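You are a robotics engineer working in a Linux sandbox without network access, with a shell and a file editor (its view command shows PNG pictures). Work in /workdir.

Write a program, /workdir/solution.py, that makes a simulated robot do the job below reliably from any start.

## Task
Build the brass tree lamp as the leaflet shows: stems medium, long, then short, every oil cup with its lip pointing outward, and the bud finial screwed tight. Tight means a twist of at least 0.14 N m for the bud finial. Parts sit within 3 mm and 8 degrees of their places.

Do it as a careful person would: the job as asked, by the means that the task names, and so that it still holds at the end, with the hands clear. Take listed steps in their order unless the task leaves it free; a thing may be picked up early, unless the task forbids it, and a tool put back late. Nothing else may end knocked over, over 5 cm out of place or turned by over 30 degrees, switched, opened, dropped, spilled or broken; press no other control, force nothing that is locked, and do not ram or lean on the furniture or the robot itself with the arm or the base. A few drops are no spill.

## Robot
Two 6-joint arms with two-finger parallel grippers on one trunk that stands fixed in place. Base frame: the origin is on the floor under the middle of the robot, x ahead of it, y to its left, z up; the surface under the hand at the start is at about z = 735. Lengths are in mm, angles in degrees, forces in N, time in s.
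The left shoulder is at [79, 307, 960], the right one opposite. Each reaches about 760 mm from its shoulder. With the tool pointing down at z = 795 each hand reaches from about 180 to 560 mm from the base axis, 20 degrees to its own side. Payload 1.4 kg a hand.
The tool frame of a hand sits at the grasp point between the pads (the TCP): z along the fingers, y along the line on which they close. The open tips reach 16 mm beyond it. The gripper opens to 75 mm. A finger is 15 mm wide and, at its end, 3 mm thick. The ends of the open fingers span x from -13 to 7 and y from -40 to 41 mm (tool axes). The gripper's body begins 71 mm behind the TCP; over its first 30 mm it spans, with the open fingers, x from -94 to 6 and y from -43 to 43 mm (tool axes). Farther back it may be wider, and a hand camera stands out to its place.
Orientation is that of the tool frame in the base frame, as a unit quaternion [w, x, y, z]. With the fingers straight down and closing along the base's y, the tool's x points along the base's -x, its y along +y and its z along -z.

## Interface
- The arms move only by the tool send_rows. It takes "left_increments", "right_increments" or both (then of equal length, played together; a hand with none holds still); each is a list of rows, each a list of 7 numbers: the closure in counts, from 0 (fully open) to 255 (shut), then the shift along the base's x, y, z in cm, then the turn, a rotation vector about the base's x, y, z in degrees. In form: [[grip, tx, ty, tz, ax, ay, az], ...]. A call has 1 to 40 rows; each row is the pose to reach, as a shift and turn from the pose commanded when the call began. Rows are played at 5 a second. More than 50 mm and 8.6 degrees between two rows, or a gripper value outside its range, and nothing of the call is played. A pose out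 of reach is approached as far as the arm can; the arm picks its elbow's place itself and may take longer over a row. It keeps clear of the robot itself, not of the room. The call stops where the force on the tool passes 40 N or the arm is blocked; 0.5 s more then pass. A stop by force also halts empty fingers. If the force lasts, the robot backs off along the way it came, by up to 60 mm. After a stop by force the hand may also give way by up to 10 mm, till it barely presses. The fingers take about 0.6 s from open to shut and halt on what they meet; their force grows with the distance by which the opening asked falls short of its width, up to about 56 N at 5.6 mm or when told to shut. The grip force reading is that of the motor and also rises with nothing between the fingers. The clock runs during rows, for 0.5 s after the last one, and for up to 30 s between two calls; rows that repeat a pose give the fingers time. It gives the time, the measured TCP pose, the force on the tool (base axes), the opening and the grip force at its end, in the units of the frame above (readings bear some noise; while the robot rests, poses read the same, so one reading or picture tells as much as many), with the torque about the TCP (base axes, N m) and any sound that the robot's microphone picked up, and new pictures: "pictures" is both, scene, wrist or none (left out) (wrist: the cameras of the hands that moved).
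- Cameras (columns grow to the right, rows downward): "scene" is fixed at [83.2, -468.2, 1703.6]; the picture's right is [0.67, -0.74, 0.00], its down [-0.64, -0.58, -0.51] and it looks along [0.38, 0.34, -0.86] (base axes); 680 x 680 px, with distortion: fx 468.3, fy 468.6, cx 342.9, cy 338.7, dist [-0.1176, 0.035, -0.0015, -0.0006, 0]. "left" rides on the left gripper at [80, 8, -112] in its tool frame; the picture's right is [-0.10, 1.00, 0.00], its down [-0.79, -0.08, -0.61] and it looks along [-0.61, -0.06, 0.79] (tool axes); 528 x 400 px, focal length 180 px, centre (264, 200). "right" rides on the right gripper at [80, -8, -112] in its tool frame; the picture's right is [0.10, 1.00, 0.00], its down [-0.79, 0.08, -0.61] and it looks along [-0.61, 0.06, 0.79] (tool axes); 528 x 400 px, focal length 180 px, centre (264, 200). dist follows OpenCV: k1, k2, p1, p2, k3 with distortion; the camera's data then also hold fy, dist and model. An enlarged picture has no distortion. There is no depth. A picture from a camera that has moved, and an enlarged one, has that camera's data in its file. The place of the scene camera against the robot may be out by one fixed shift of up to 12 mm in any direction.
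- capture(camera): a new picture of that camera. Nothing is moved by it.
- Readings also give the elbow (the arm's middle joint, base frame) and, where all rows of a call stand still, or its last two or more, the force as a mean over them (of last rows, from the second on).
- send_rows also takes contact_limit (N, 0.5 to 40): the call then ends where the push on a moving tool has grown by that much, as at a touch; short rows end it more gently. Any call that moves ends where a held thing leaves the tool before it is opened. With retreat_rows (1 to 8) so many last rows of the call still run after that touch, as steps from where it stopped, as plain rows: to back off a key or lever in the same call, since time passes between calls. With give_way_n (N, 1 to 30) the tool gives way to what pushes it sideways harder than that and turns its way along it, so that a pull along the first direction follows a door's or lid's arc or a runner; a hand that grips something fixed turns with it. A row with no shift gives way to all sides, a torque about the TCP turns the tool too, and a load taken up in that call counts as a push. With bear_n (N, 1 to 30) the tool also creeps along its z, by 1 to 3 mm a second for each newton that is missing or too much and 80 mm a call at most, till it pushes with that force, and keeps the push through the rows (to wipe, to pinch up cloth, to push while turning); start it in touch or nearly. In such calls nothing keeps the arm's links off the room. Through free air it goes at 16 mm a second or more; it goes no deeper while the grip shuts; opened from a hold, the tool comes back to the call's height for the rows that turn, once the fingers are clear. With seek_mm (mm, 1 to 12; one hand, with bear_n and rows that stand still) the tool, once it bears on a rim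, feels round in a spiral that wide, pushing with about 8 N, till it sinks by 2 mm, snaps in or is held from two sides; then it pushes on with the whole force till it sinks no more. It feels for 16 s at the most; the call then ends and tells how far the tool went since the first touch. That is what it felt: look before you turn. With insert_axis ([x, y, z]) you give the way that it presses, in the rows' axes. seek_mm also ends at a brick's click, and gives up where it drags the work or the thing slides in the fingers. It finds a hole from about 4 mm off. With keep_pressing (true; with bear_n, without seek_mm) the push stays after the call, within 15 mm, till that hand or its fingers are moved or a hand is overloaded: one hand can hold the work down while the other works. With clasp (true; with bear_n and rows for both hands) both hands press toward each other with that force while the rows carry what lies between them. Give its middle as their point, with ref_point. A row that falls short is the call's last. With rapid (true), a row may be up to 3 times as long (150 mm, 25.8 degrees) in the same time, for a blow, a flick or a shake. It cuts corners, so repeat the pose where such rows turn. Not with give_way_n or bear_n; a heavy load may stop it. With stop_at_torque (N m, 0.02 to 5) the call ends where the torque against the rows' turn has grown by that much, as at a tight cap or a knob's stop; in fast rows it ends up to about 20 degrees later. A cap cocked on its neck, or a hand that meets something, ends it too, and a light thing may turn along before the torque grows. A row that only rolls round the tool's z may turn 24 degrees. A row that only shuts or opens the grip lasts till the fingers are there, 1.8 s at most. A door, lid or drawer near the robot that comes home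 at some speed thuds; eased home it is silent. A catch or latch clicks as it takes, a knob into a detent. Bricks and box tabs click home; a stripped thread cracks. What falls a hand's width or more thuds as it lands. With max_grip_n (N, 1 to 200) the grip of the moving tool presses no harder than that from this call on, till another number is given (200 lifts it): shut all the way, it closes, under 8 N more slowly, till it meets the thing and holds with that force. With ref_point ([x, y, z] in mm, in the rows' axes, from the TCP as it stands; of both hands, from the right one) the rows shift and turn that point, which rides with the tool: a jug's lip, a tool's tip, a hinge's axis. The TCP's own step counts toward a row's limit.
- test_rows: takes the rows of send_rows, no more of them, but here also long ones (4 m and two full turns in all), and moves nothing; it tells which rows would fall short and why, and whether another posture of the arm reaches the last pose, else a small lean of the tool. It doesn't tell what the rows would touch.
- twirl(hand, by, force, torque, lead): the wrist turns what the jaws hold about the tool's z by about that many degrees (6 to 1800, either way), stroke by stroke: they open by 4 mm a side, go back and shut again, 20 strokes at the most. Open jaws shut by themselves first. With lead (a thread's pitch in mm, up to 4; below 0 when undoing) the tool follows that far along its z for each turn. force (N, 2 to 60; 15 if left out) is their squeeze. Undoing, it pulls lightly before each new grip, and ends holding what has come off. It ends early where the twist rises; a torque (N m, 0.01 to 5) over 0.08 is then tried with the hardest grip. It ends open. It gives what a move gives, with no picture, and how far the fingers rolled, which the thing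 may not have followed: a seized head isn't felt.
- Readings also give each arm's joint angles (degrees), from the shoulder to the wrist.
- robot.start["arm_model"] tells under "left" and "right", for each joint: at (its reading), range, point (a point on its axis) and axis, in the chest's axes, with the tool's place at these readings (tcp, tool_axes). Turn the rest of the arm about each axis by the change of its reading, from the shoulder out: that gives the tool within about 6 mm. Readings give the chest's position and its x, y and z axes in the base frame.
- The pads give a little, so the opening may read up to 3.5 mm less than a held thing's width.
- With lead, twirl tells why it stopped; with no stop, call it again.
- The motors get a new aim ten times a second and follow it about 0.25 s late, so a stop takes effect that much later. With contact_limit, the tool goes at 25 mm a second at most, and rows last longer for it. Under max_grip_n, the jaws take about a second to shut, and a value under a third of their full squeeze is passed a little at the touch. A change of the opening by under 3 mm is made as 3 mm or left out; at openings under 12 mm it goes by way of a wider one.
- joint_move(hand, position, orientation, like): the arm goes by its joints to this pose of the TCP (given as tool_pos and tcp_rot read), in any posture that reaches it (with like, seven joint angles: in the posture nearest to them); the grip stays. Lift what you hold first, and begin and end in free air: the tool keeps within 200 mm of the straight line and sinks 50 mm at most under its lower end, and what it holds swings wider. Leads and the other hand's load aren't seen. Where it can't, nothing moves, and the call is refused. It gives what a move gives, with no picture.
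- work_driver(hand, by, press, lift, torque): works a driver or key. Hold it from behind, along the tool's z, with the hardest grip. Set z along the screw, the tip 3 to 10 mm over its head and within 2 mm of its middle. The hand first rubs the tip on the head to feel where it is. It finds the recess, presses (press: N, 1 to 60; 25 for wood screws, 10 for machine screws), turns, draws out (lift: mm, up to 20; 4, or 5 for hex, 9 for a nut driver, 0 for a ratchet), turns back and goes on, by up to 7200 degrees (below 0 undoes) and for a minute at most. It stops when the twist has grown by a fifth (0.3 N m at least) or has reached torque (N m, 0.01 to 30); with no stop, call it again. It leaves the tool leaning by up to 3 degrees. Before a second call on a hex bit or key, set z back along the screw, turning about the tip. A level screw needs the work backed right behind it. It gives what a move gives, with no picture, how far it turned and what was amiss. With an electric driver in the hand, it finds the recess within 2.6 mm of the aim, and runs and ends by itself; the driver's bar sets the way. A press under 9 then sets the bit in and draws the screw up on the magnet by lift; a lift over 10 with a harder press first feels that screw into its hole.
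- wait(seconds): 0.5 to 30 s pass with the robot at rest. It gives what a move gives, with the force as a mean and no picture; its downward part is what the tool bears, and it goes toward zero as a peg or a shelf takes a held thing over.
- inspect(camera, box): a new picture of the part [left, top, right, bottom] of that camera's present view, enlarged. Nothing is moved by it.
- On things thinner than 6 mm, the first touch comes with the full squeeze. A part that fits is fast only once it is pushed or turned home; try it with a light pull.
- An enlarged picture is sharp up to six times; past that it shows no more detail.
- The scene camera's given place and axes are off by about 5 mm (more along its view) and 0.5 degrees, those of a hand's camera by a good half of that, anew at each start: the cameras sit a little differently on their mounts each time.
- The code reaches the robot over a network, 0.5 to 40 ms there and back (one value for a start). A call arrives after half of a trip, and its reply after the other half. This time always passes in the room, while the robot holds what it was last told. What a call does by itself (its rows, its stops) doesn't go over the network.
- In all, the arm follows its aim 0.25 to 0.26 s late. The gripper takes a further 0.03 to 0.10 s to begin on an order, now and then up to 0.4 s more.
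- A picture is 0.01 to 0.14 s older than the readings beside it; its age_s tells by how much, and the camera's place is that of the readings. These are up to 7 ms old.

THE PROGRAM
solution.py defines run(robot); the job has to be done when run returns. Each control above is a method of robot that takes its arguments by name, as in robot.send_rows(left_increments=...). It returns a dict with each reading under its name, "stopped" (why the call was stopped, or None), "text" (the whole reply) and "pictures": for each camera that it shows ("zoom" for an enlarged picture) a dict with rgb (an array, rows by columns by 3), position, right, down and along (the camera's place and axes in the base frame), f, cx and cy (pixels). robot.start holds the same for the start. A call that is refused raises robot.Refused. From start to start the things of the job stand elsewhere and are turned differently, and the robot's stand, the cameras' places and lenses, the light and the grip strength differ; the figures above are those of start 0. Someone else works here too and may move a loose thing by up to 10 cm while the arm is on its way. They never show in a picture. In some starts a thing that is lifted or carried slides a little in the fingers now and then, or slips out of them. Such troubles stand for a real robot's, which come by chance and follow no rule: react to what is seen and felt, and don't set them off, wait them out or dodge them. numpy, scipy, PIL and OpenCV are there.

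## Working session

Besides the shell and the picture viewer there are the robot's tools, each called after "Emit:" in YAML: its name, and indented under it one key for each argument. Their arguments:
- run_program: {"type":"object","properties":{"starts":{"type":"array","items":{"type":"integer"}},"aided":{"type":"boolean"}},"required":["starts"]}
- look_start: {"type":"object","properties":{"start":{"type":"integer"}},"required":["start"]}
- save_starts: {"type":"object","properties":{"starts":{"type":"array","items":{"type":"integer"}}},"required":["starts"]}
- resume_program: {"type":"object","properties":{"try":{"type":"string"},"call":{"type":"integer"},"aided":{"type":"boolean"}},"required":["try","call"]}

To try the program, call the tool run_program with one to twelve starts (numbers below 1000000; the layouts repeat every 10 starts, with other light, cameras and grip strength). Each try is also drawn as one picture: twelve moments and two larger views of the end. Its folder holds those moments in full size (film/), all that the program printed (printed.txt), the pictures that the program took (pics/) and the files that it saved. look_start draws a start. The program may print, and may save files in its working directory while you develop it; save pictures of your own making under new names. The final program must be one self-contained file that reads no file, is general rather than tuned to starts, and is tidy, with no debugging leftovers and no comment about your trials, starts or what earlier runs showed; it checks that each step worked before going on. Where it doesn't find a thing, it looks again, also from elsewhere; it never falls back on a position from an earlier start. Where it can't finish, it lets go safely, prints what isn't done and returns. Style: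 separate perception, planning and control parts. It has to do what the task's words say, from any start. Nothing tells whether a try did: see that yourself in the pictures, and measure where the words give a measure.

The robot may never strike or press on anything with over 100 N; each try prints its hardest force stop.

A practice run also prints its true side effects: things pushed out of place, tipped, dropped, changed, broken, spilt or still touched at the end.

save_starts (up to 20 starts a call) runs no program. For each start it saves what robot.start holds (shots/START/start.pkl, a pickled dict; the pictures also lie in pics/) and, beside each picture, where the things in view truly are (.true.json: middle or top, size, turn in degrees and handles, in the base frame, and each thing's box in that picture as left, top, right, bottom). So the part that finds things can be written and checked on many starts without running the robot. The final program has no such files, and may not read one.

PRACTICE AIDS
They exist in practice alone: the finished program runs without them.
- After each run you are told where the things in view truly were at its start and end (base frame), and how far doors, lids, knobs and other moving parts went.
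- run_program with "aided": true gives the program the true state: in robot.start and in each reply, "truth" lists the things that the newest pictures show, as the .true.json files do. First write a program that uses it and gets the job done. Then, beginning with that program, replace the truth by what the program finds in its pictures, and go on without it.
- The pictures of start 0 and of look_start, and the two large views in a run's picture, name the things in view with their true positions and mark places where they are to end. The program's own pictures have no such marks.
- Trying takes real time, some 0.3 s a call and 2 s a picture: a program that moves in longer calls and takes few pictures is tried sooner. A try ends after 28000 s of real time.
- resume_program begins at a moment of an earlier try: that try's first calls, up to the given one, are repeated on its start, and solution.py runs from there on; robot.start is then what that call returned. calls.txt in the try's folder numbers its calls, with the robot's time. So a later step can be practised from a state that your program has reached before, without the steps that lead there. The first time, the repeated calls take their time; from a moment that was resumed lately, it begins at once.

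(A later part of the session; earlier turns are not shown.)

Emit:
run_program:
  starts: [0,7]

```text
start 0: the program crashed; ended at 250 s after 168 calls; force stops 0; side effects: gl mid is still touched; picture: runs/010_start0/film.png
truly, at the start (base frame, mm): medium lamp stem middle [669.0, -376.0, 757.0], turned -153.0 degrees; four-armed crown middle [520.0, 140.0, 759.0], turned -90.0 degrees; brass oil cup middle [391.0, 344.0, 760.0], turned 2.0 degrees; brass oil cup middle [487.0, 366.0, 760.0], turned 100.0 degrees; brass oil cup middle [561.0, 360.0, 760.0], turned 110.0 degrees; brass oil cup middle [390.0, 212.0, 760.0], turned 175.0 degrees; long lamp stem middle [637.0, -515.0, 750.0], turned 88.0 degrees; three-armed crown middle [428.0, -476.0, 759.0], turned -12.0 degrees; brass oil cup middle [360.0, 303.0, 751.0], turned 46.0 degrees; brass oil cup middle [486.0, 275.0, 760.0], turned -110.0 degrees; brass oil cup middle [563.0, 272.0, 760.0], turned -30.0 degrees; short lamp stem middle [551.0, -473.0, 761.0], turned -163.0 degrees; bud finial middle [672.0, -294.0, 748.0], turned -57.0 degrees; green school t-shirt middle [423.0, 561.0, 769.0], its own corners (two of the hem, then the upper outer ends) [[436.0, 528.0, 745.0], [440.0, 554.0, 740.0], [508.0, 619.0, 740.0], [321.0, 534.0, 740.0]], the middle of its top edge [405.0, 605.0, 741.0], 22% lying open; washing basket middle [420.0, 555.0, 780.0], turned 0.0 degrees; lamp foot middle [478.0, -260.0, 863.0], turned -90.0 degrees
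truly, at the end (base frame, mm): medium lamp stem middle [478.0, -261.0, 809.0], turned -115.0 degrees; four-armed crown middle [479.0, -260.0, 843.0], turned -180.0 degrees; brass oil cup middle [391.0, 344.0, 760.0], turned 2.0 degrees; brass oil cup middle [487.0, 366.0, 760.0], turned 100.0 degrees; brass oil cup middle [561.0, 360.0, 760.0], turned 110.0 degrees; brass oil cup middle [390.0, 212.0, 760.0], turned 175.0 degrees; long lamp stem middle [476.0, -261.0, 1024.0], turned -67.0 degrees; three-armed crown middle [428.0, -476.0, 759.0], turned -12.0 degrees; brass oil cup middle [360.0, 303.0, 751.0], turned 46.0 degrees; brass oil cup middle [486.0, 275.0, 760.0], turned -110.0 degrees; brass oil cup middle [563.0, 272.0, 760.0], turned -30.0 degrees; short lamp stem middle [551.0, -473.0, 761.0], turned -163.0 degrees; bud finial middle [672.0, -294.0, 748.0], turned -57.0 degrees; lamp foot middle [478.0, -260.0, 863.0], turned -90.0 degrees; lamp work board middle [488.0, -330.0, 747.0], turned -90.0 degrees
Traceback (most recent call last):
  File "solution.py", line 1775, in run
    A.stack(k)
    ~~~~~~~^^^
  File "solution.py", line 1714, in stack
    self.thread()
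    ~~~~~~~~~~~^^
  File "solution.py", line 1695, in thread
    foot = self.bring_over_rod()
  File "solution.py", line 1681, in bring_over_rod
    return self.line_up(scene.foot, place)
           ~~~~~~~~~~~~^^^^^^^^^^^^^^^^^^^
  File "solution.py", line 1661, in line_up
    raise Setback(f"the {kind.name} does not line up")
<run_path>.Setback: the long stem does not line up

start 7: the program crashed; ended at 91 s after 61 calls; force stops 0; side effects: none; picture: runs/010_start7/film.png
truly, at the start (base frame, mm): medium lamp stem middle [642.0, -250.0, 753.0], turned -125.0 degrees; four-armed crown middle [520.0, 140.0, 759.0], turned -90.0 degrees; brass oil cup middle [416.0, 360.0, 760.0], turned 60.0 degrees; brass oil cup middle [487.0, 366.0, 760.0], turned 100.0 degrees; brass oil cup middle [561.0, 360.0, 760.0], turned 110.0 degrees; brass oil cup middle [398.0, 84.0, 760.0], turned -155.0 degrees; long lamp stem middle [573.0, -425.0, 777.0], turned -90.0 degrees; three-armed crown middle [442.0, -451.0, 759.0], turned -23.0 degrees; brass oil cup middle [349.0, 273.0, 747.0], turned -128.0 degrees; brass oil cup middle [486.0, 275.0, 760.0], turned -110.0 degrees; brass oil cup middle [563.0, 259.0, 760.0], turned -180.0 degrees; short lamp stem middle [342.0, -344.0, 751.0], turned 97.0 degrees; bud finial middle [616.0, -358.0, 752.0], turned 2.0 degrees; lamp foot middle [478.0, -260.0, 863.0], turned -90.0 degrees; green school t-shirt middle [423.0, 561.0, 769.0], its own corners (two of the hem, then the upper outer ends) [[436.0, 528.0, 745.0], [440.0, 554.0, 740.0], [508.0, 619.0, 740.0], [321.0, 534.0, 740.0]], the middle of its top edge [405.0, 605.0, 741.0], 22% lying open; washing basket middle [420.0, 555.0, 780.0],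 turned 0.0 degrees
truly, at the end (base frame, mm): medium lamp stem middle [642.0, -250.0, 753.0], turned -125.0 degrees; four-armed crown middle [520.0, 140.0, 759.0], turned -90.0 degrees; brass oil cup middle [416.0, 360.0, 760.0], turned 60.0 degrees; brass oil cup middle [487.0, 366.0, 760.0], turned 100.0 degrees; brass oil cup middle [561.0, 360.0, 760.0], turned 110.0 degrees; brass oil cup middle [398.0, 84.0, 760.0], turned -155.0 degrees; long lamp stem middle [573.0, -425.0, 777.0], turned -90.0 degrees; three-armed crown middle [442.0, -451.0, 759.0], turned -23.0 degrees; brass oil cup middle [349.0, 273.0, 747.0], turned -128.0 degrees; brass oil cup middle [486.0, 275.0, 760.0], turned -110.0 degrees; brass oil cup middle [563.0, 259.0, 760.0], turned -180.0 degrees; short lamp stem middle [342.0, -344.0, 751.0], turned 97.0 degrees; bud finial middle [616.0, -358.0, 752.0], turned 2.0 degrees; lamp foot middle [478.0, -260.0, 863.0], turned -90.0 degrees; lamp work board middle [488.0, -330.0, 747.0], turned -90.0 degrees; lamp parts board middle [488.0, 230.0, 741.0], turned -90.0 degrees
Traceback (most recent call last):
  File "solution.py", line 1775, in run
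    A.stack(k)
    ~~~~~~~^^^
  File "solution.py", line 1713, in stack
    self.fetch(part, grasp_costs(self.builder.model, self.scene.obstacles(part), kind, self.scene.seat(kind), self.over_rod(kind)))
    ~~~~~~~~~~^^^^^^^^^^^^^^^^^^^^^^^^^^^^^^^^^^^^^^^^^^^^^^^^^^^^^^^^^^^^^^^^^^^^^^^^^^^^^^^^^^^^^^^^^^^^^^^^^^^^^^^^^^^^^^^^^^^^^
  File "solution.py", line 1606, in fetch
    raise Setback(f"no way to take the {part.kind.name}")
<run_path>.Setback: no way to take the medium stem
```

```bash
cd /workdir; grep -v "found" runs/010_start0/log.txt | cut -c1-150 | awk 'NR<3 || NR>26'; echo; grep "found\|mount" runs/010_start7/log.txt | cut -c1-170; ls runs/010_start0/dbg | tail -52 | tr '\n' ' '
```

```text
[2 2s c1]   fit find_mount [0.89] [-0.05 -0.22  0.09  1.25 -0.08 -2.6 ]
[4 5s c1]   fit find_mount [0.9] [-0.01  0.06 -0.11  0.14 -0.38 -0.4 ]
[61 100s c32] missing []
[61 100s c32] MOVE medium stem(672,-383 t0) r c15 a=45 wp=45 az=2 -> (340,-28 t0)
[63 110s c32]   fit learn_posture [0. 0. 0.] [0. 0. 0. 0. 0. 0.]
[64 110s c32] look medium stem 0.92 [-0.13  0.16 -0.15 -2.46  3.19  1.93]
[66 111s c32] look medium stem 0.85 [ 0.02  0.22 -1.76 -0.75 -0.03  0.51]
[69 116s c32] gripped medium stem width 37.4 of 37.2 [ 0.04 -0.05 -0.06  0.38  0.51 -0.04]
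[71 118s c32] in hand medium stem 0.77 [-0.72 -1.12 -1.02  1.03 -0.13 -1.23] width 37.4
[73 125s c32]   fit learn_posture [0.   0.83 0.58] [ 0.09  0.07  0.   -0.51  0.7  -2.71]
[75 127s c32] in hand medium stem 0.76 [0.08 3.27 0.38 2.06 0.23 4.03] width 36.0
[80 133s c32] look medium stem 0.90 [0.13 0.16 1.19 1.96 1.44 0.68]
[80 133s c32] MOVE medium stem(342,-27 t0) r c7 a=-45 wp=45 az=-224 -> goal
[83 139s c33]   fit learn_posture [0.93 0.91 0.75] [ 0.29  0.42 -0.26  3.72  0.47  3.36]
[84 139s c33] look medium stem 0.89 [ 0.01  0.    0.29 -1.05  0.66 -0.61]
[86 141s c33] look medium stem 0.91 [-0.11 -0.13 -0.9  -0.23  0.44 -0.9 ]
[89 146s c33] gripped medium stem width 37.7 of 37.2 [-0.41  0.23  0.16  1.94 -0.51  3.74]
[91 148s c33] in hand medium stem 0.93 [ 0.12 -0.86  0.27  0.96 -0.13  0.08] width 37.7
[93 152s c33] in hand medium stem 0.87 [-1.01 -0.16 -0.58  0.81  0.34 -1.1 ] width 37.7
[96 155s c33] sight 0.89 0.90 [-0.23 -0.16 -0.33  0.33  0.2  -0.97]
[96 155s c33] line up [ -1.37  -2.86   0.01   1.98  -3.8  -12.06] base [-0.12  0.15  0.21  0.01  0.9   1.86]
[99 157s c33] sight 0.86 0.81 [ 1.5  -0.57  1.17 -0.11 -1.19 -0.74]
[99 157s c33] line up [-1.22  1.09  0.   -0.4  -0.1  -2.07] base [-0.07  0.13  0.02  0.05  1.62 -0.07]
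[102 158s c33] sight 0.86 0.77 [-0.15 -0.51  0.02 -0.14 -0.03 -0.35]
[102 158s c33] line up [-0.75  0.19  0.   -0.55 -0.12 -2.1 ] base [-0.06  0.12 -0.19 -0.7   1.63 -0.12]
[104 161s c33] entered F [-0.3  0.5 -1.7] M [ 0.04 -0.03 -0.03] lag [ 1.22  0.64  0.22 -0.02  2.03 -2.52]
[107 167s c33] seated F [-1.6 -0.2  0.8] M [0.07 0.03 0.01] lag [ 0.38  0.42  0.23 -0.44  1.2   0.02]
[110 171s c34] left F [ 1.4  0.9 -0.7] M [-0.01  0.01 -0.01] lag [-0.34 -0.17  0.    0.57 -0.64  1.22]
[111 171s c34] MOVE four-armed crown(530,139 t0) r c10 a=57 wp=57 az=84 -> goal
[114 179s c34]   fit learn_posture [0.   0.85 0.  ] [-0.41  0.17 -0.46 -2.05 -0.66 -0.93]
[115 179s c34] look four-armed crown 0.96 [0.05 0.11 0.16 0.72 0.5  0.91]
[117 181s c34] look four-armed crown 0.97 [ 0.26 -0.04 -0.11 -0.04 -0.82 -0.22]
[120 189s c34] gripped four-armed crown width 26.1 of 27.0 [-0.27  0.17  0.24  0.56  0.32  1.19]
[122 190s c34] in hand four-armed crown 0.79 [ 0.82 -0.19  0.76  2.1  -0.01 -0.04] width 26.1
[124 196s c34] in hand four-armed crown 0.82 [-0.27  0.11 -0.03  0.07  0.1   0.11] width 26.1
[127 200s c35] sight 0.88 0.94 [ 0.29 -0.03  0.08  0.    0.03 -0.08]
[127 200s c35] line up [  2.2   -1.54  -1.28   5.95  -4.07 -16.43] base [ 0.    0.12  0.09 -1.74 -0.02  2.56]
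[130 202s c35] sight 0.87 0.95 [-0.   -0.04  0.03 -0.03  0.04  0.1 ]
[130 202s c35] line up [ 0.05  0.01  0.44 -0.   -0.74 -1.2 ] base [-0.04  0.04  0.15 -1.12 -0.88  1.42]
[132 205s c35] entered F [ 0.2  0.7 -2.4] M [ 0.02  0.07 -0.01] lag [-1.38  1.37  0.47 -4.7   3.59  0.97]
[135 210s c35] seated F [ 0.6  0.3 -3.5] M [0.   0.07 0.  ] lag [-1.33  1.47  0.63 -5.44  4.26  1.56]
[138 213s c35] left F [ 1.9 -0.2 -0.7] M [ 0.01 -0.01  0.01] lag [0. 0. 0. 0. 0. 0.]
[139 213s c35] MOVE long stem(637,-523 t90) r c5 a=-51 wp=39 az=-4 -> goal
[141 219s c35]   fit learn_posture [0. 0. 0.] [0. 0. 0. 0. 0. 0.]
[142 219s c35] look long stem 0.77 [ 0.85 -0.76  1.89  1.87  5.12 -0.18]
[144 220s c35] look long stem 0.59 [ 1.77  0.83 -0.01 -3.81 -0.25  3.01]
[147 226s c35] gripped long stem width 31.6 of 31.4 [-0.28 -0.03 -0.11 -0.52 -0.55 -0.17]
[149 228s c35] in hand long stem 0.74 [ 0.21 -0.38 -0.2   1.39 -0.   -2.41] width 31.6
[152 238s c35] in hand long stem 0.76 [ 0.62  0.58  0.16  0.98 -0.4   1.45] width 31.0
[155 244s c36] sight 0.80 0.88 [ 1.77  1.21  0.97  0.18 -1.59  2.04]
[155 244s c36] line up [-1.42  2.34 -0.   -0.62  1.91 -9.86] base [-0.3   0.33  0.17 -0.69  2.82 -0.16]
[158 245s c36] sight 0.81 0.87 [-0.28  0.58  0.13  0.36  0.07  0.42]
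[158 245s c36] line up [ 0.56  0.08 -0.    0.56 -1.74  0.07] base [-0.3   0.35  0.12 -0.19  0.2  -0.12]
[161 246s c36] sight 0.84 0.86 [ 0.28  0.47  0.38  0.2  -0.41  0.55]
[161 246s c36] line up [ 0.39  0.56 -0.01 -0.38 -1.87  1.16] base [-0.3   0.33 -0.16 -0.08 -1.49  0.32]
[164 247s c36] sight 0.85 0.88 [ 0.95  0.26  0.51 -0.02 -0.91  0.61]
[164 247s c36] line up [-0.22  1.33 -0.01 -1.92  0.59 -0.89] base [-0.33  0.34 -0.23 -0.13 -1.18  0.31]
[167 248s c36] sight 0.85 0.89 [ 0.32  0.5   0.2   0.36 -0.42  0.26]
[167 248s c36] line up [ 0.07  0.38 -0.   -0.82  0.77  2.76] base [-0.33  0.34 -0.18 -0.42 -1.06  3.53]

[2 2s c1]   fit find_mount [0.89] [ 0.2  -0.03 -0.01  0.09  0.13 -0.32]
[4 5s c1]   fit find_mount [0.86] [ 0.23 -0.01 -0.29 -2.29 -1.68  4.12]
[46 62s c24]   found oil cup [405.97  85.5  758.89] tilt 0 yaw -157 match 0.87
[46 62s c24]   found oil cup [492.56 282.38 759.36] tilt 0 yaw -112 match 0.93
[46 62s c24]   found oil cup [354.13 280.14 750.71] tilt 54 yaw -129 match 0.76
[46 62s c24]   found oil cup [417.68 359.69 759.37] tilt 0 yaw 60 match 0.93
[46 62s c24]   found four-armed crown [521.67 142.21 759.53] tilt 0 yaw 45 match 0.93
[46 62s c24]   found oil cup [493.81 363.95 759.05] tilt 0 yaw 100 match 0.88
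[46 62s c24]   found oil cup [567.86 357.03 759.55] tilt 0 yaw 114 match 0.85
[46 62s c24]   found oil cup [573.19 260.81 759.53] tilt 0 yaw -17 match 0.77
[61 91s c30]   found three-armed crown [ 437.5  -463.86  759.38] tilt 0 yaw 67 match 0.95
[61 91s c30]   found medium stem [ 643.96 -250.21  754.29] tilt 79 yaw -1 match 0.81
[61 91s c30]   found long stem [ 573.83 -425.66  777.11] tilt 0 yaw 3 match 0.96
[61 91s c30]   found short stem [ 343.08 -343.69  750.71] tilt 85 yaw -8 match 0.84
[61 91s c30]   found bud finial [ 617.86 -358.6   749.64] tilt 125 yaw 173 match 0.85
031_61_find.jpg 032_61_find.jpg 033_61_find.jpg 034_61_find.jpg 035_63_learn_posture.jpg 036_64_look_at.jpg 037_66_look_at.jpg 038_71_look_in_hand.jpg 039_73_learn_posture.jpg 040_75_look_in_hand.jpg 041_80_look_at.jpg 042_83_learn_posture.jpg 043_84_look_at.jpg 044_86_look_at.jpg 045_91_look_in_hand.jpg 046_93_look_in_hand.jpg 047_96_sight.jpg 048_96_sight.jpg 049_99_sight.jpg 050_99_sight.jpg 051_102_sight.jpg 052_102_sight.jpg 053_105_entered.jpg 054_108_seated.jpg 055_111_left.jpg 056_114_learn_posture.jpg 057_115_look_at.jpg 058_117_look_at.jpg 059_122_look_in_hand.jpg 060_124_look_in_hand.jpg 061_127_sight.jpg 062_127_sight.jpg 063_130_sight.jpg 064_130_sight.jpg 065_133_entered.jpg 066_136_seated.jpg 067_139_left.jpg 068_141_learn_posture.jpg 069_142_look_at.jpg 070_144_look_at.jpg 071_149_look_in_hand.jpg 072_152_look_in_hand.jpg 073_155_sight.jpg 074_155_sight.jpg 075_158_sight.jpg 076_158_sight.jpg 077_161_sight.jpg 078_161_sight.jpg 079_164_sight.jpg 080_164_sight.jpg 081_167_sight.jpg 082_167_sight.jpg 
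```

```bash
cd /workdir; wc -l dev/src/*.py dev/*.py; ls runs
```

```text
   185 dev/src/a_geometry.py
   199 dev/src/b_models.py
   425 dev/src/c_vision.py
   351 dev/src/d_planning.py
   136 dev/src/e_control.py
   222 dev/src/f_job.py
   198 dev/src/g_build.py
    52 dev/src/y_debug.py
    13 dev/build.py
    24 dev/c1.py
    27 dev/c2.py
    44 dev/c3.py
    47 dev/c4.py
    64 dev/c5.py
     6 dev/c6.py
     7 dev/f1.py
    44 dev/f2.py
    62 dev/kin.py
    10 dev/m.py
    96 dev/mock.py
    44 dev/p1.py
    14 dev/p2.py
   147 dev/per.py
    67 dev/s1.py
    31 dev/s2.py
  1768 dev/sol.py
    24 dev/t1.py
    12 dev/t2.py
    16 dev/t3.py
    17 dev/t4.py
    18 dev/v1.py
    20 dev/v2.py
    19 dev/v3.py
    13 dev/x1.py
     6 dev/x2.py
  4428 total
002_start1
003_start7
004_start10
004_start19
005_start5
006_start10
006_start3
006_start6
006_start7
007_start0
007_start4
007_start7
007_start8
008_start0
008_start4
008_start7
009_start0
009_start7
010_start0
010_start7
```

```bash
cd /workdir; cat dev/src/a_geometry.py dev/src/b_models.py
```

```text
"""Builds the brass tree lamp.

The arm nearer to the lamp foot (the builder) fits every part. The other arm (the helper)
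brings the parts that the builder cannot reach and lends its camera as a side view.
Lengths are in mm, angles in degrees; a pose is a 4 x 4 matrix in the base frame.
"""
import copy
import functools
import heapq
import itertools

import cv2
import numpy as np
from scipy.optimize import least_squares, linear_sum_assignment
from scipy.spatial import ConvexHull
from scipy.spatial.distance import cdist
from scipy.spatial.transform import Rotation

cv2.setNumThreads(1)

# ======================================================================================
# Geometry
# ======================================================================================

UP = np.array([0.0, 0.0, 1.0])


def shift(x, y=None, z=None):
    """Pose of a pure shift, given as one vector or three numbers (arrays give many poses)."""
    vector = np.asarray(x, float) if y is None else np.stack(np.broadcast_arrays(x, y, z), -1)
    pose = np.tile(np.eye(4), vector.shape[:-1] + (1, 1))
    pose[..., :3, 3] = vector
    return pose


def turn(axis, angle):
    """Pose of a pure turn about "x", "y" or "z" (an array of angles gives many poses)."""
    i, j = {"x": (1, 2), "y": (2, 0), "z": (0, 1)}[axis]
    angle = np.radians(angle)
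    pose = np.tile(np.eye(4), np.shape(angle) + (1, 1))
    pose[..., i, i] = pose[..., j, j] = np.cos(angle)
    pose[..., j, i] = np.sin(angle)
    pose[..., i, j] = -np.sin(angle)
    return pose


def make_pose(rotation, position):
    pose = shift(position)
    pose[:3, :3] = rotation
    return pose


def invert(pose):
    return np.linalg.inv(pose)


def apply(pose, points):
    return points @ np.swapaxes(pose[..., :3, :3], -1, -2) + pose[..., None, :3, 3]


def nudge(pose, twist):
    """The pose turned about its own origin by twist[:3] and shifted by twist[3:]."""
    rotation = Rotation.from_rotvec(twist[:3], degrees=True).as_matrix()
    return make_pose(rotation @ pose[:3, :3], pose[:3, 3] + twist[3:])


def twist_between(start, end):
    """The twist that nudges start onto end."""
    rotation = Rotation.from_matrix(end[..., :3, :3] @ np.swapaxes(start[..., :3, :3], -1, -2))
    return np.concatenate([rotation.as_rotvec(degrees=True), end[..., :3, 3] - start[..., :3, 3]], -1)


def norm(vector):
    return np.linalg.norm(vector, axis=-1)


def wrap(angle, period=360.0):
    return (angle + period / 2) % period - period / 2


def bearing(vector):
    return np.degrees(np.arctan2(vector[..., 1], vector[..., 0]))


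def heading(angle):
    return turn("z", angle)[..., :3, 0]


def angle_between(a, b):
    return np.degrees(np.arctan2(norm(np.cross(a, b)), np.sum(a * b, -1)))


def tilt_of(pose):
    return angle_between(pose[..., :3, 2], UP)


def aligned(pose, axis):
    """The pose turned the shortest way till its z lies along the axis."""
    normal = np.cross(pose[:3, 2], axis)
    angle = angle_between(pose[:3, 2], axis)
    return nudge(pose, np.r_[normal / max(norm(normal), 1e-9) * angle, 0, 0, 0])


def tool_attitude(azimuth, pitch):
    """Fingers leaning by pitch from straight down toward the azimuth, closing level."""
    return turn("z", azimuth) @ turn("y", 180.0 - np.asarray(pitch))


def ring(radius, height, count=48):
    return radius * heading(np.arange(count) * 360.0 / count) + height * UP


def box(xs, ys, zs):
    return np.array(list(itertools.product(xs, ys, zs)), float)


def lathe(profile, count=48):
    """Convex pieces of the solid that a (radius, height) profile sweeps round z."""
    runs = [list(profile[:2])]
    for radius, height in profile[2:]:
        (r0, h0), (r1, h1) = runs[-1][-2:]
        if (r1 - r0) * (height - h1) < (h1 - h0) * (radius - r1):
            runs.append([(r1, h1)])
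        runs[-1].append((radius, height))
    return [np.vstack([ring(r, h, count) for r, h in run]) for run in runs]


def strip(stations, low, high):
    """Flat convex piece along x, from (x, half width) stations."""
    return np.vstack([box([x], [-half, half], [low, high]) for x, half in stations])


def thinned(points, spacing):
    return points[np.unique(np.round(points / spacing), axis=0, return_index=True)[1]]


def clustered(points, cell=24.0, size=40):
    """The points in compact groups of equal size, as one array."""
    labels = np.unique(np.floor(points / cell), axis=0, return_inverse=True)[1].ravel()
    groups = [points[labels == label] for label in np.unique(labels)]
    return np.array([np.resize(group[i:i + size], (size, 3))
                     for group in groups for i in range(0, len(group), size)]).reshape(-1, size, 3)


class Convex:
    """A convex solid, for distances, lines of sight and points spread over its surface."""

    def __init__(self, corners):
        self.corners = corners
        self.hull = ConvexHull(corners)
        self.planes = thinned(self.hull.equations, np.array([0.01, 0.01, 0.01, 0.1]))

    def distance(self, points):
        """A lower bound of the distance from outside; negative inside."""
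        heights = self.planes[:, :3] @ points.reshape(-1, 3).T + self.planes[:, 3:]
        return heights.max(0).reshape(points.shape[:-1])

    def hides(self, origin, points, margin=0.0):
        """Which of the points have the solid between them and the origin."""
        rate = (points - origin) @ self.planes[:, :3].T
        room = margin - self.planes[:, 3] - self.planes[:, :3] @ origin
        reach = room / np.where(np.abs(rate) < 1e-9, 1e-9, rate)
        enters = np.where(rate < 0, reach, 0).max(1)
        leaves = np.where(rate >= 0, reach, 1).min(1)
        return enters < np.minimum(leaves, 1)

    def surface(self, spacing):
        points = []
        for a, b, c in self.corners[self.hull.simplices]:
            count = int(max(norm(a - b), norm(b - c), norm(c - a)) / spacing) + 2
            u, v = np.triu_indices(count)
            points.append(a + np.outer(count - 1 - v, b - a) / (count - 1) + np.outer(u, c - a) / (count - 1))
        return thinned(np.vstack([self.corners] + points), spacing)


class Shell:
    """The convex solids of one rigid thing, with a few points on their surfaces."""

    def __init__(self, pieces):
        self.solids = [Convex(piece) for piece in pieces]
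        self.points = thinned(np.vstack([solid.surface(35.0) for solid in self.solids]), 1.0)
        self.middle = (self.points.max(0) + self.points.min(0)) / 2
        self.radius = norm(self.points - self.middle).max()


# ======================================================================================
# Models of the kit and of the robot
# ======================================================================================

TABLE_Z = 735.0
BOARD_Z = 747.0
WORK_BOARD = (230.0, 390.0)
PARTS_BOARD = (230.0, 350.0)
PEGS = [(85, 160), (85, -30), (85, -95), (85, -160)]
COLLAR_HEIGHT = 39.0
ROD_HEIGHT = 233.0
SOCKET_FLOOR = 3.0
SOCKET_RIM = 11.0


class Kind:
    """One kind of part. Its frame has the origin in the middle of its underside, z up.

    core: the round convex pieces that the fingers may touch; extras: those they may not.
    folds: its symmetry about z (0 for round). tilts: the ways in which it comes to rest.
    """

    def __init__(self, name, core, grip_height, grip_width, tilts, extras=(), folds=0,
                 reversible=False, reach=0.0):
        self.name, self.core, self.pieces, self.tilts = name, core, core + list(extras), tilts
        self.grip_height, self.grip_width = grip_height, grip_width
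        self.folds, self.reversible, self.reach = folds, reversible, reach
        self.corners = np.vstack(self.pieces)
        self.height = self.corners[:, 2].max()
        self.middle = np.array([0.0, 0.0, self.height / 2])
        self.radius = norm(self.corners - self.middle).max()
        self.points = self._surface(self.pieces)
        self.clusters = clustered(self.points)
        self.shell = Shell([piece[::6] if len(piece) >= 96 else piece for piece in self.pieces])
        self.extra_clusters = clustered(self._surface(extras)) if extras else self.clusters[:0]

    def equals(self, pose):
        """The poses in which the part looks the same as in this one."""
        poses = pose @ turn("z", np.arange(0, 360, 360 / self.folds if self.folds else 5.0))
        flipped = poses @ shift(self.middle) @ turn("y", 180.0) @ shift(-self.middle)
        return np.concatenate([poses, flipped]) if self.reversible else poses

    @staticmethod
    def _surface(pieces):
        coarse = [Convex(piece[::3] if len(piece) >= 96 else piece) for piece in pieces]
        return thinned(np.vstack([solid.surface(5.0) for solid in coarse]), 5.0)


def stem_kind(name, height, half_profile):
    half = [(13.4, 0), (14.3, 1.2), (12.9, 4), (11.6, 4.5)] + half_profile
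    profile = half + [(r, height - h) for r, h in half[-2::-1]]
    return Kind(name, lathe(profile), height / 2, 2 * half[-1][0], (0, 90), reversible=True)


def crown_kind(name, arms, reach):
    hub = lathe([(13.5, 0), (13.5, 21.3), (14.6, 22.4), (13.5, 24)])
    socket = lathe([(15.5, 0), (15.5, SOCKET_RIM)])[0] + [reach, 0, 0]
    arm = strip([(12, 3.8), (reach / 2, 6.1), (reach - 13, 3.2)], 0.8, 5.6)
    extras = [apply(turn("z", k * 360.0 / arms), piece) for k in range(arms) for piece in (arm, socket)]
    return Kind(name, hub, 19.0, 27.0, (0,), extras, folds=arms, reach=reach)


MEDIUM = stem_kind("medium stem", 44, [(12.8, 9), (15.4, 13), (17.5, 17), (18.4, 19.8), (18.6, 22)])
LONG = stem_kind("long stem", 60, [(12.6, 12), (13.9, 18), (15.2, 24), (15.7, 30)])
SHORT = stem_kind("short stem", 28, [(12.6, 7.5), (14.5, 10), (15.9, 12), (16.3, 14)])
LOWER_CROWN = crown_kind("four-armed crown", 4, 80.0)
UPPER_CROWN = crown_kind("three-armed crown", 3, 56.0)
CUP = Kind("oil cup",
           lathe([(9.9, 0), (10.9, 1), (10.9, 7.5), (17.8, 11.4), (21.2, 16.3), (21.2, 22.5), (21.8, 24)]),
           20.0, 41.0, (0, 53), [strip([(19, 8), (32.5, 1.3)], 20.6, 24)], folds=1)
FINIAL = Kind("bud finial",
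              lathe([(13.2, 0), (13.9, 1.5), (13.2, 2.8), (13.2, 13), (13.9, 14.3), (13.2, 16), (8, 16.1),
                     (11.6, 21), (13.3, 27), (11.2, 34), (5.7, 43), (0.5, 52)]),
              11.0, 27.0, (0, 90, 120))
FOOT = Kind("lamp foot",
            lathe([(73, 0), (73, 4.4), (65, 9.4), (58, 15), (48, 18.5), (36, 22), (26, 27.5), (18, 34.5),
                   (20.5, 36.5), (20.5, COLLAR_HEIGHT), (3.8, COLLAR_HEIGHT + 0.01),
                   (3.8, ROD_HEIGHT - 1), (2.9, ROD_HEIGHT)], 96),
            0.0, 0.0, (0,))
STACK = [MEDIUM, LOWER_CROWN, LONG, UPPER_CROWN, SHORT, FINIAL]
KIT = [CUP] * 7 + STACK
CROWN_YAW = {LOWER_CROWN: 45.0, UPPER_CROWN: 0.0}

MAX_OPENING = 75.0
UPPER_ARM, FOREARM, WRIST_LINK, FOREARM_BEND = 264.0, 252.24, 74.0, 13.76
WRIST_TO_TCP = np.array([44.0, 0.0, 166.3])
JOINT_LOW = np.array([-140.0, -88.0, 22.0, -88.0, -88.0, -118.0])
JOINT_HIGH = np.array([140.0, 118.0, 172.0, 88.0, 88.0, 118.0])


FINGER_SECTIONS = [box((-4, 6.3), (0, 2.6), [15.2]), box((-13.4, 6.2), (0, 4.6), [6]),
                   box((-27, 6.4), (0.7, 6.7), [-9.2]), box((-56.4, 6.4), (3.6, 17), [-35]),
                   box((-80, 6.4), (3.6, 25), [-52]), box((-94, 6.4), (3.6, 25), [-64])]
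FINGER_PIECES = [np.vstack(FINGER_SECTIONS[first:last]) for first, last in ((0, 3), (2, 4), (3, 6))]
HAND_PIECES = [box((-94, 8), (-44, 44), (-95, -64)),
               np.vstack([ring(32, z, 8) + [-44, 0, 0] for z in (-90, -200)]),
               box((-92, -70), (-22, 22), (-112, -90))]
CAMERA_PIECES = [box((-15, 80), (-6, 6), (-130, -118)),
                 np.vstack([box([x], (-22, 22), [z]) for x, z in ((76, -122), (92, -103), (107, -118), (91, -137))])]
FINGER, HAND, CAMERA = Shell(FINGER_PIECES), Shell(HAND_PIECES), Shell(CAMERA_PIECES)
WRIST = Shell([box((-105, 35), (-40, 40), (-45, 39)), box((-43, 43), (-43, 43), (-117, -40))])
LOWER_ARM = Shell([box((-56, 42), (-44, 44), (-FOREARM, 0))])


def finger_poses(opening):
    """Both fingers in the tool frame; the second is the mirror image of the first."""
    return [np.diag([1.0, side, 1.0, 1.0]) @ shift(0.0, np.asarray(opening) / 2, 0.0) for side in (1, -1)]


def hand_shells(tool, opening):
    return [(tool, HAND), (tool, CAMERA)] + [(tool @ finger, FINGER) for finger in finger_poses(opening)]


def link_poses(joints):
    """Poses of forearm, wrist and tool in the shoulder's frame."""
    q = np.moveaxis(np.asarray(joints, float), -1, 0)
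    elbow = turn("z", q[0]) @ shift(20, 0, 0) @ turn("y", q[1]) @ shift(0, 0, UPPER_ARM)
    forearm = elbow @ turn("y", q[2] - FOREARM_BEND) @ shift(0, 0, FOREARM)
    wrist = forearm @ turn("y", q[3] + FOREARM_BEND) @ shift(0, 0, WRIST_LINK)
    return forearm, wrist, wrist @ turn("x", q[4]) @ turn("z", q[5]) @ shift(WRIST_TO_TCP)


def solve_joints(tool):
    """Elbow-up joints for tool poses in the shoulder's frame; NaN where out of reach."""
    wrist = tool[..., :3, 3] - tool[..., :3, :3] @ WRIST_TO_TCP
    yaw = bearing(wrist)
    axes = turn("z", -yaw) @ tool
    pitch = np.arctan2(axes[..., 0, 2], axes[..., 2, 2]) % (2 * np.pi)
    out = norm(wrist[..., :2]) - 20 - WRIST_LINK * np.sin(pitch)
    high = wrist[..., 2] - WRIST_LINK * np.cos(pitch)
    cosine = (out ** 2 + high ** 2 - UPPER_ARM ** 2 - FOREARM ** 2) / (2 * UPPER_ARM * FOREARM)
    bend = np.arccos(np.where(np.abs(cosine) <= 1, cosine, np.nan))
    lean = np.arctan2(out, high) - np.arctan2(FOREARM * np.sin(bend), UPPER_ARM + FOREARM * cosine)
    elbow = bend + np.radians(FOREARM_BEND)
    rest = [lean, elbow, pitch - lean - elbow, -np.arcsin(axes[..., 1, 2].clip(-1, 1)),
            np.arctan2(axes[..., 1, 0], axes[..., 1, 1])]
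    return np.stack([yaw, *np.degrees(rest)], -1)


class ArmModel:
    """Kinematics of one arm, with the errors that lie between its readings and the truth."""

    ERROR_SPREAD = np.array([0.6, 1.0, 2.0, 25, 25, 10] + [2.0] * 6 + [0.3] * 3 + [1.0] * 3)

    def __init__(self, shoulder, mount):
        self.shoulder, self.mount = shift(shoulder), mount
        self.sightings = []
        self.errors = np.zeros(18)
        self._use(self.errors)

    def _use(self, errors):
        self.base = nudge(self.shoulder, errors[:6])
        self.offsets = errors[6:12]
        self.flange = nudge(np.eye(4), errors[12:])

    def read_joints(self, read_pose):
        return solve_joints(invert(self.shoulder) @ read_pose)

    def read_pose(self, joints):
        return self.shoulder @ link_poses(joints)[2]

    def links(self, joints):
        forearm, wrist, tool = link_poses(joints + self.offsets)
        return self.base @ forearm, self.base @ wrist, self.base @ tool @ self.flange

    def tool(self, joints):
        return self.links(joints)[2]

    def camera(self, joints):
        return self.tool(joints) @ self.mount

    def shells(self, joints, opening):
        forearm, wrist, tool = self.links(joints)
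        return hand_shells(tool, opening) + [(wrist, WRIST), (forearm, LOWER_ARM)]

    def joints_for(self, tool):
        return solve_joints(invert(self.base) @ tool @ invert(self.flange)) - self.offsets

    @staticmethod
    def leeway(joints):
        """Degrees left to the nearest joint limit; negative where out of reach."""
        return np.nan_to_num(np.minimum(joints - JOINT_LOW, JOINT_HIGH - joints).min(-1), nan=-90.0)

    def learn(self, joints, camera, covariance):
        """Takes in one measured camera pose and fits the errors to all of them."""
        covariance = covariance + np.diag([0.12] * 3 + [0.7] * 3) ** 2
        self.sightings.append((joints, camera, np.linalg.cholesky(np.linalg.inv(covariance)).T))
        all_joints, cameras, weights = (np.array(column) for column in zip(*self.sightings))

        def misfit(scaled):
            self._use(scaled * self.ERROR_SPREAD)
            return np.r_[scaled, (weights @ twist_between(self.camera(all_joints), cameras)[..., None]).ravel()]

        best = least_squares(misfit, self.errors / self.ERROR_SPREAD, loss="soft_l1", f_scale=3.0,
                             ftol=1e-3, max_nfev=20)
        self.errors = best.x * self.ERROR_SPREAD
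        self._use(self.errors)
```

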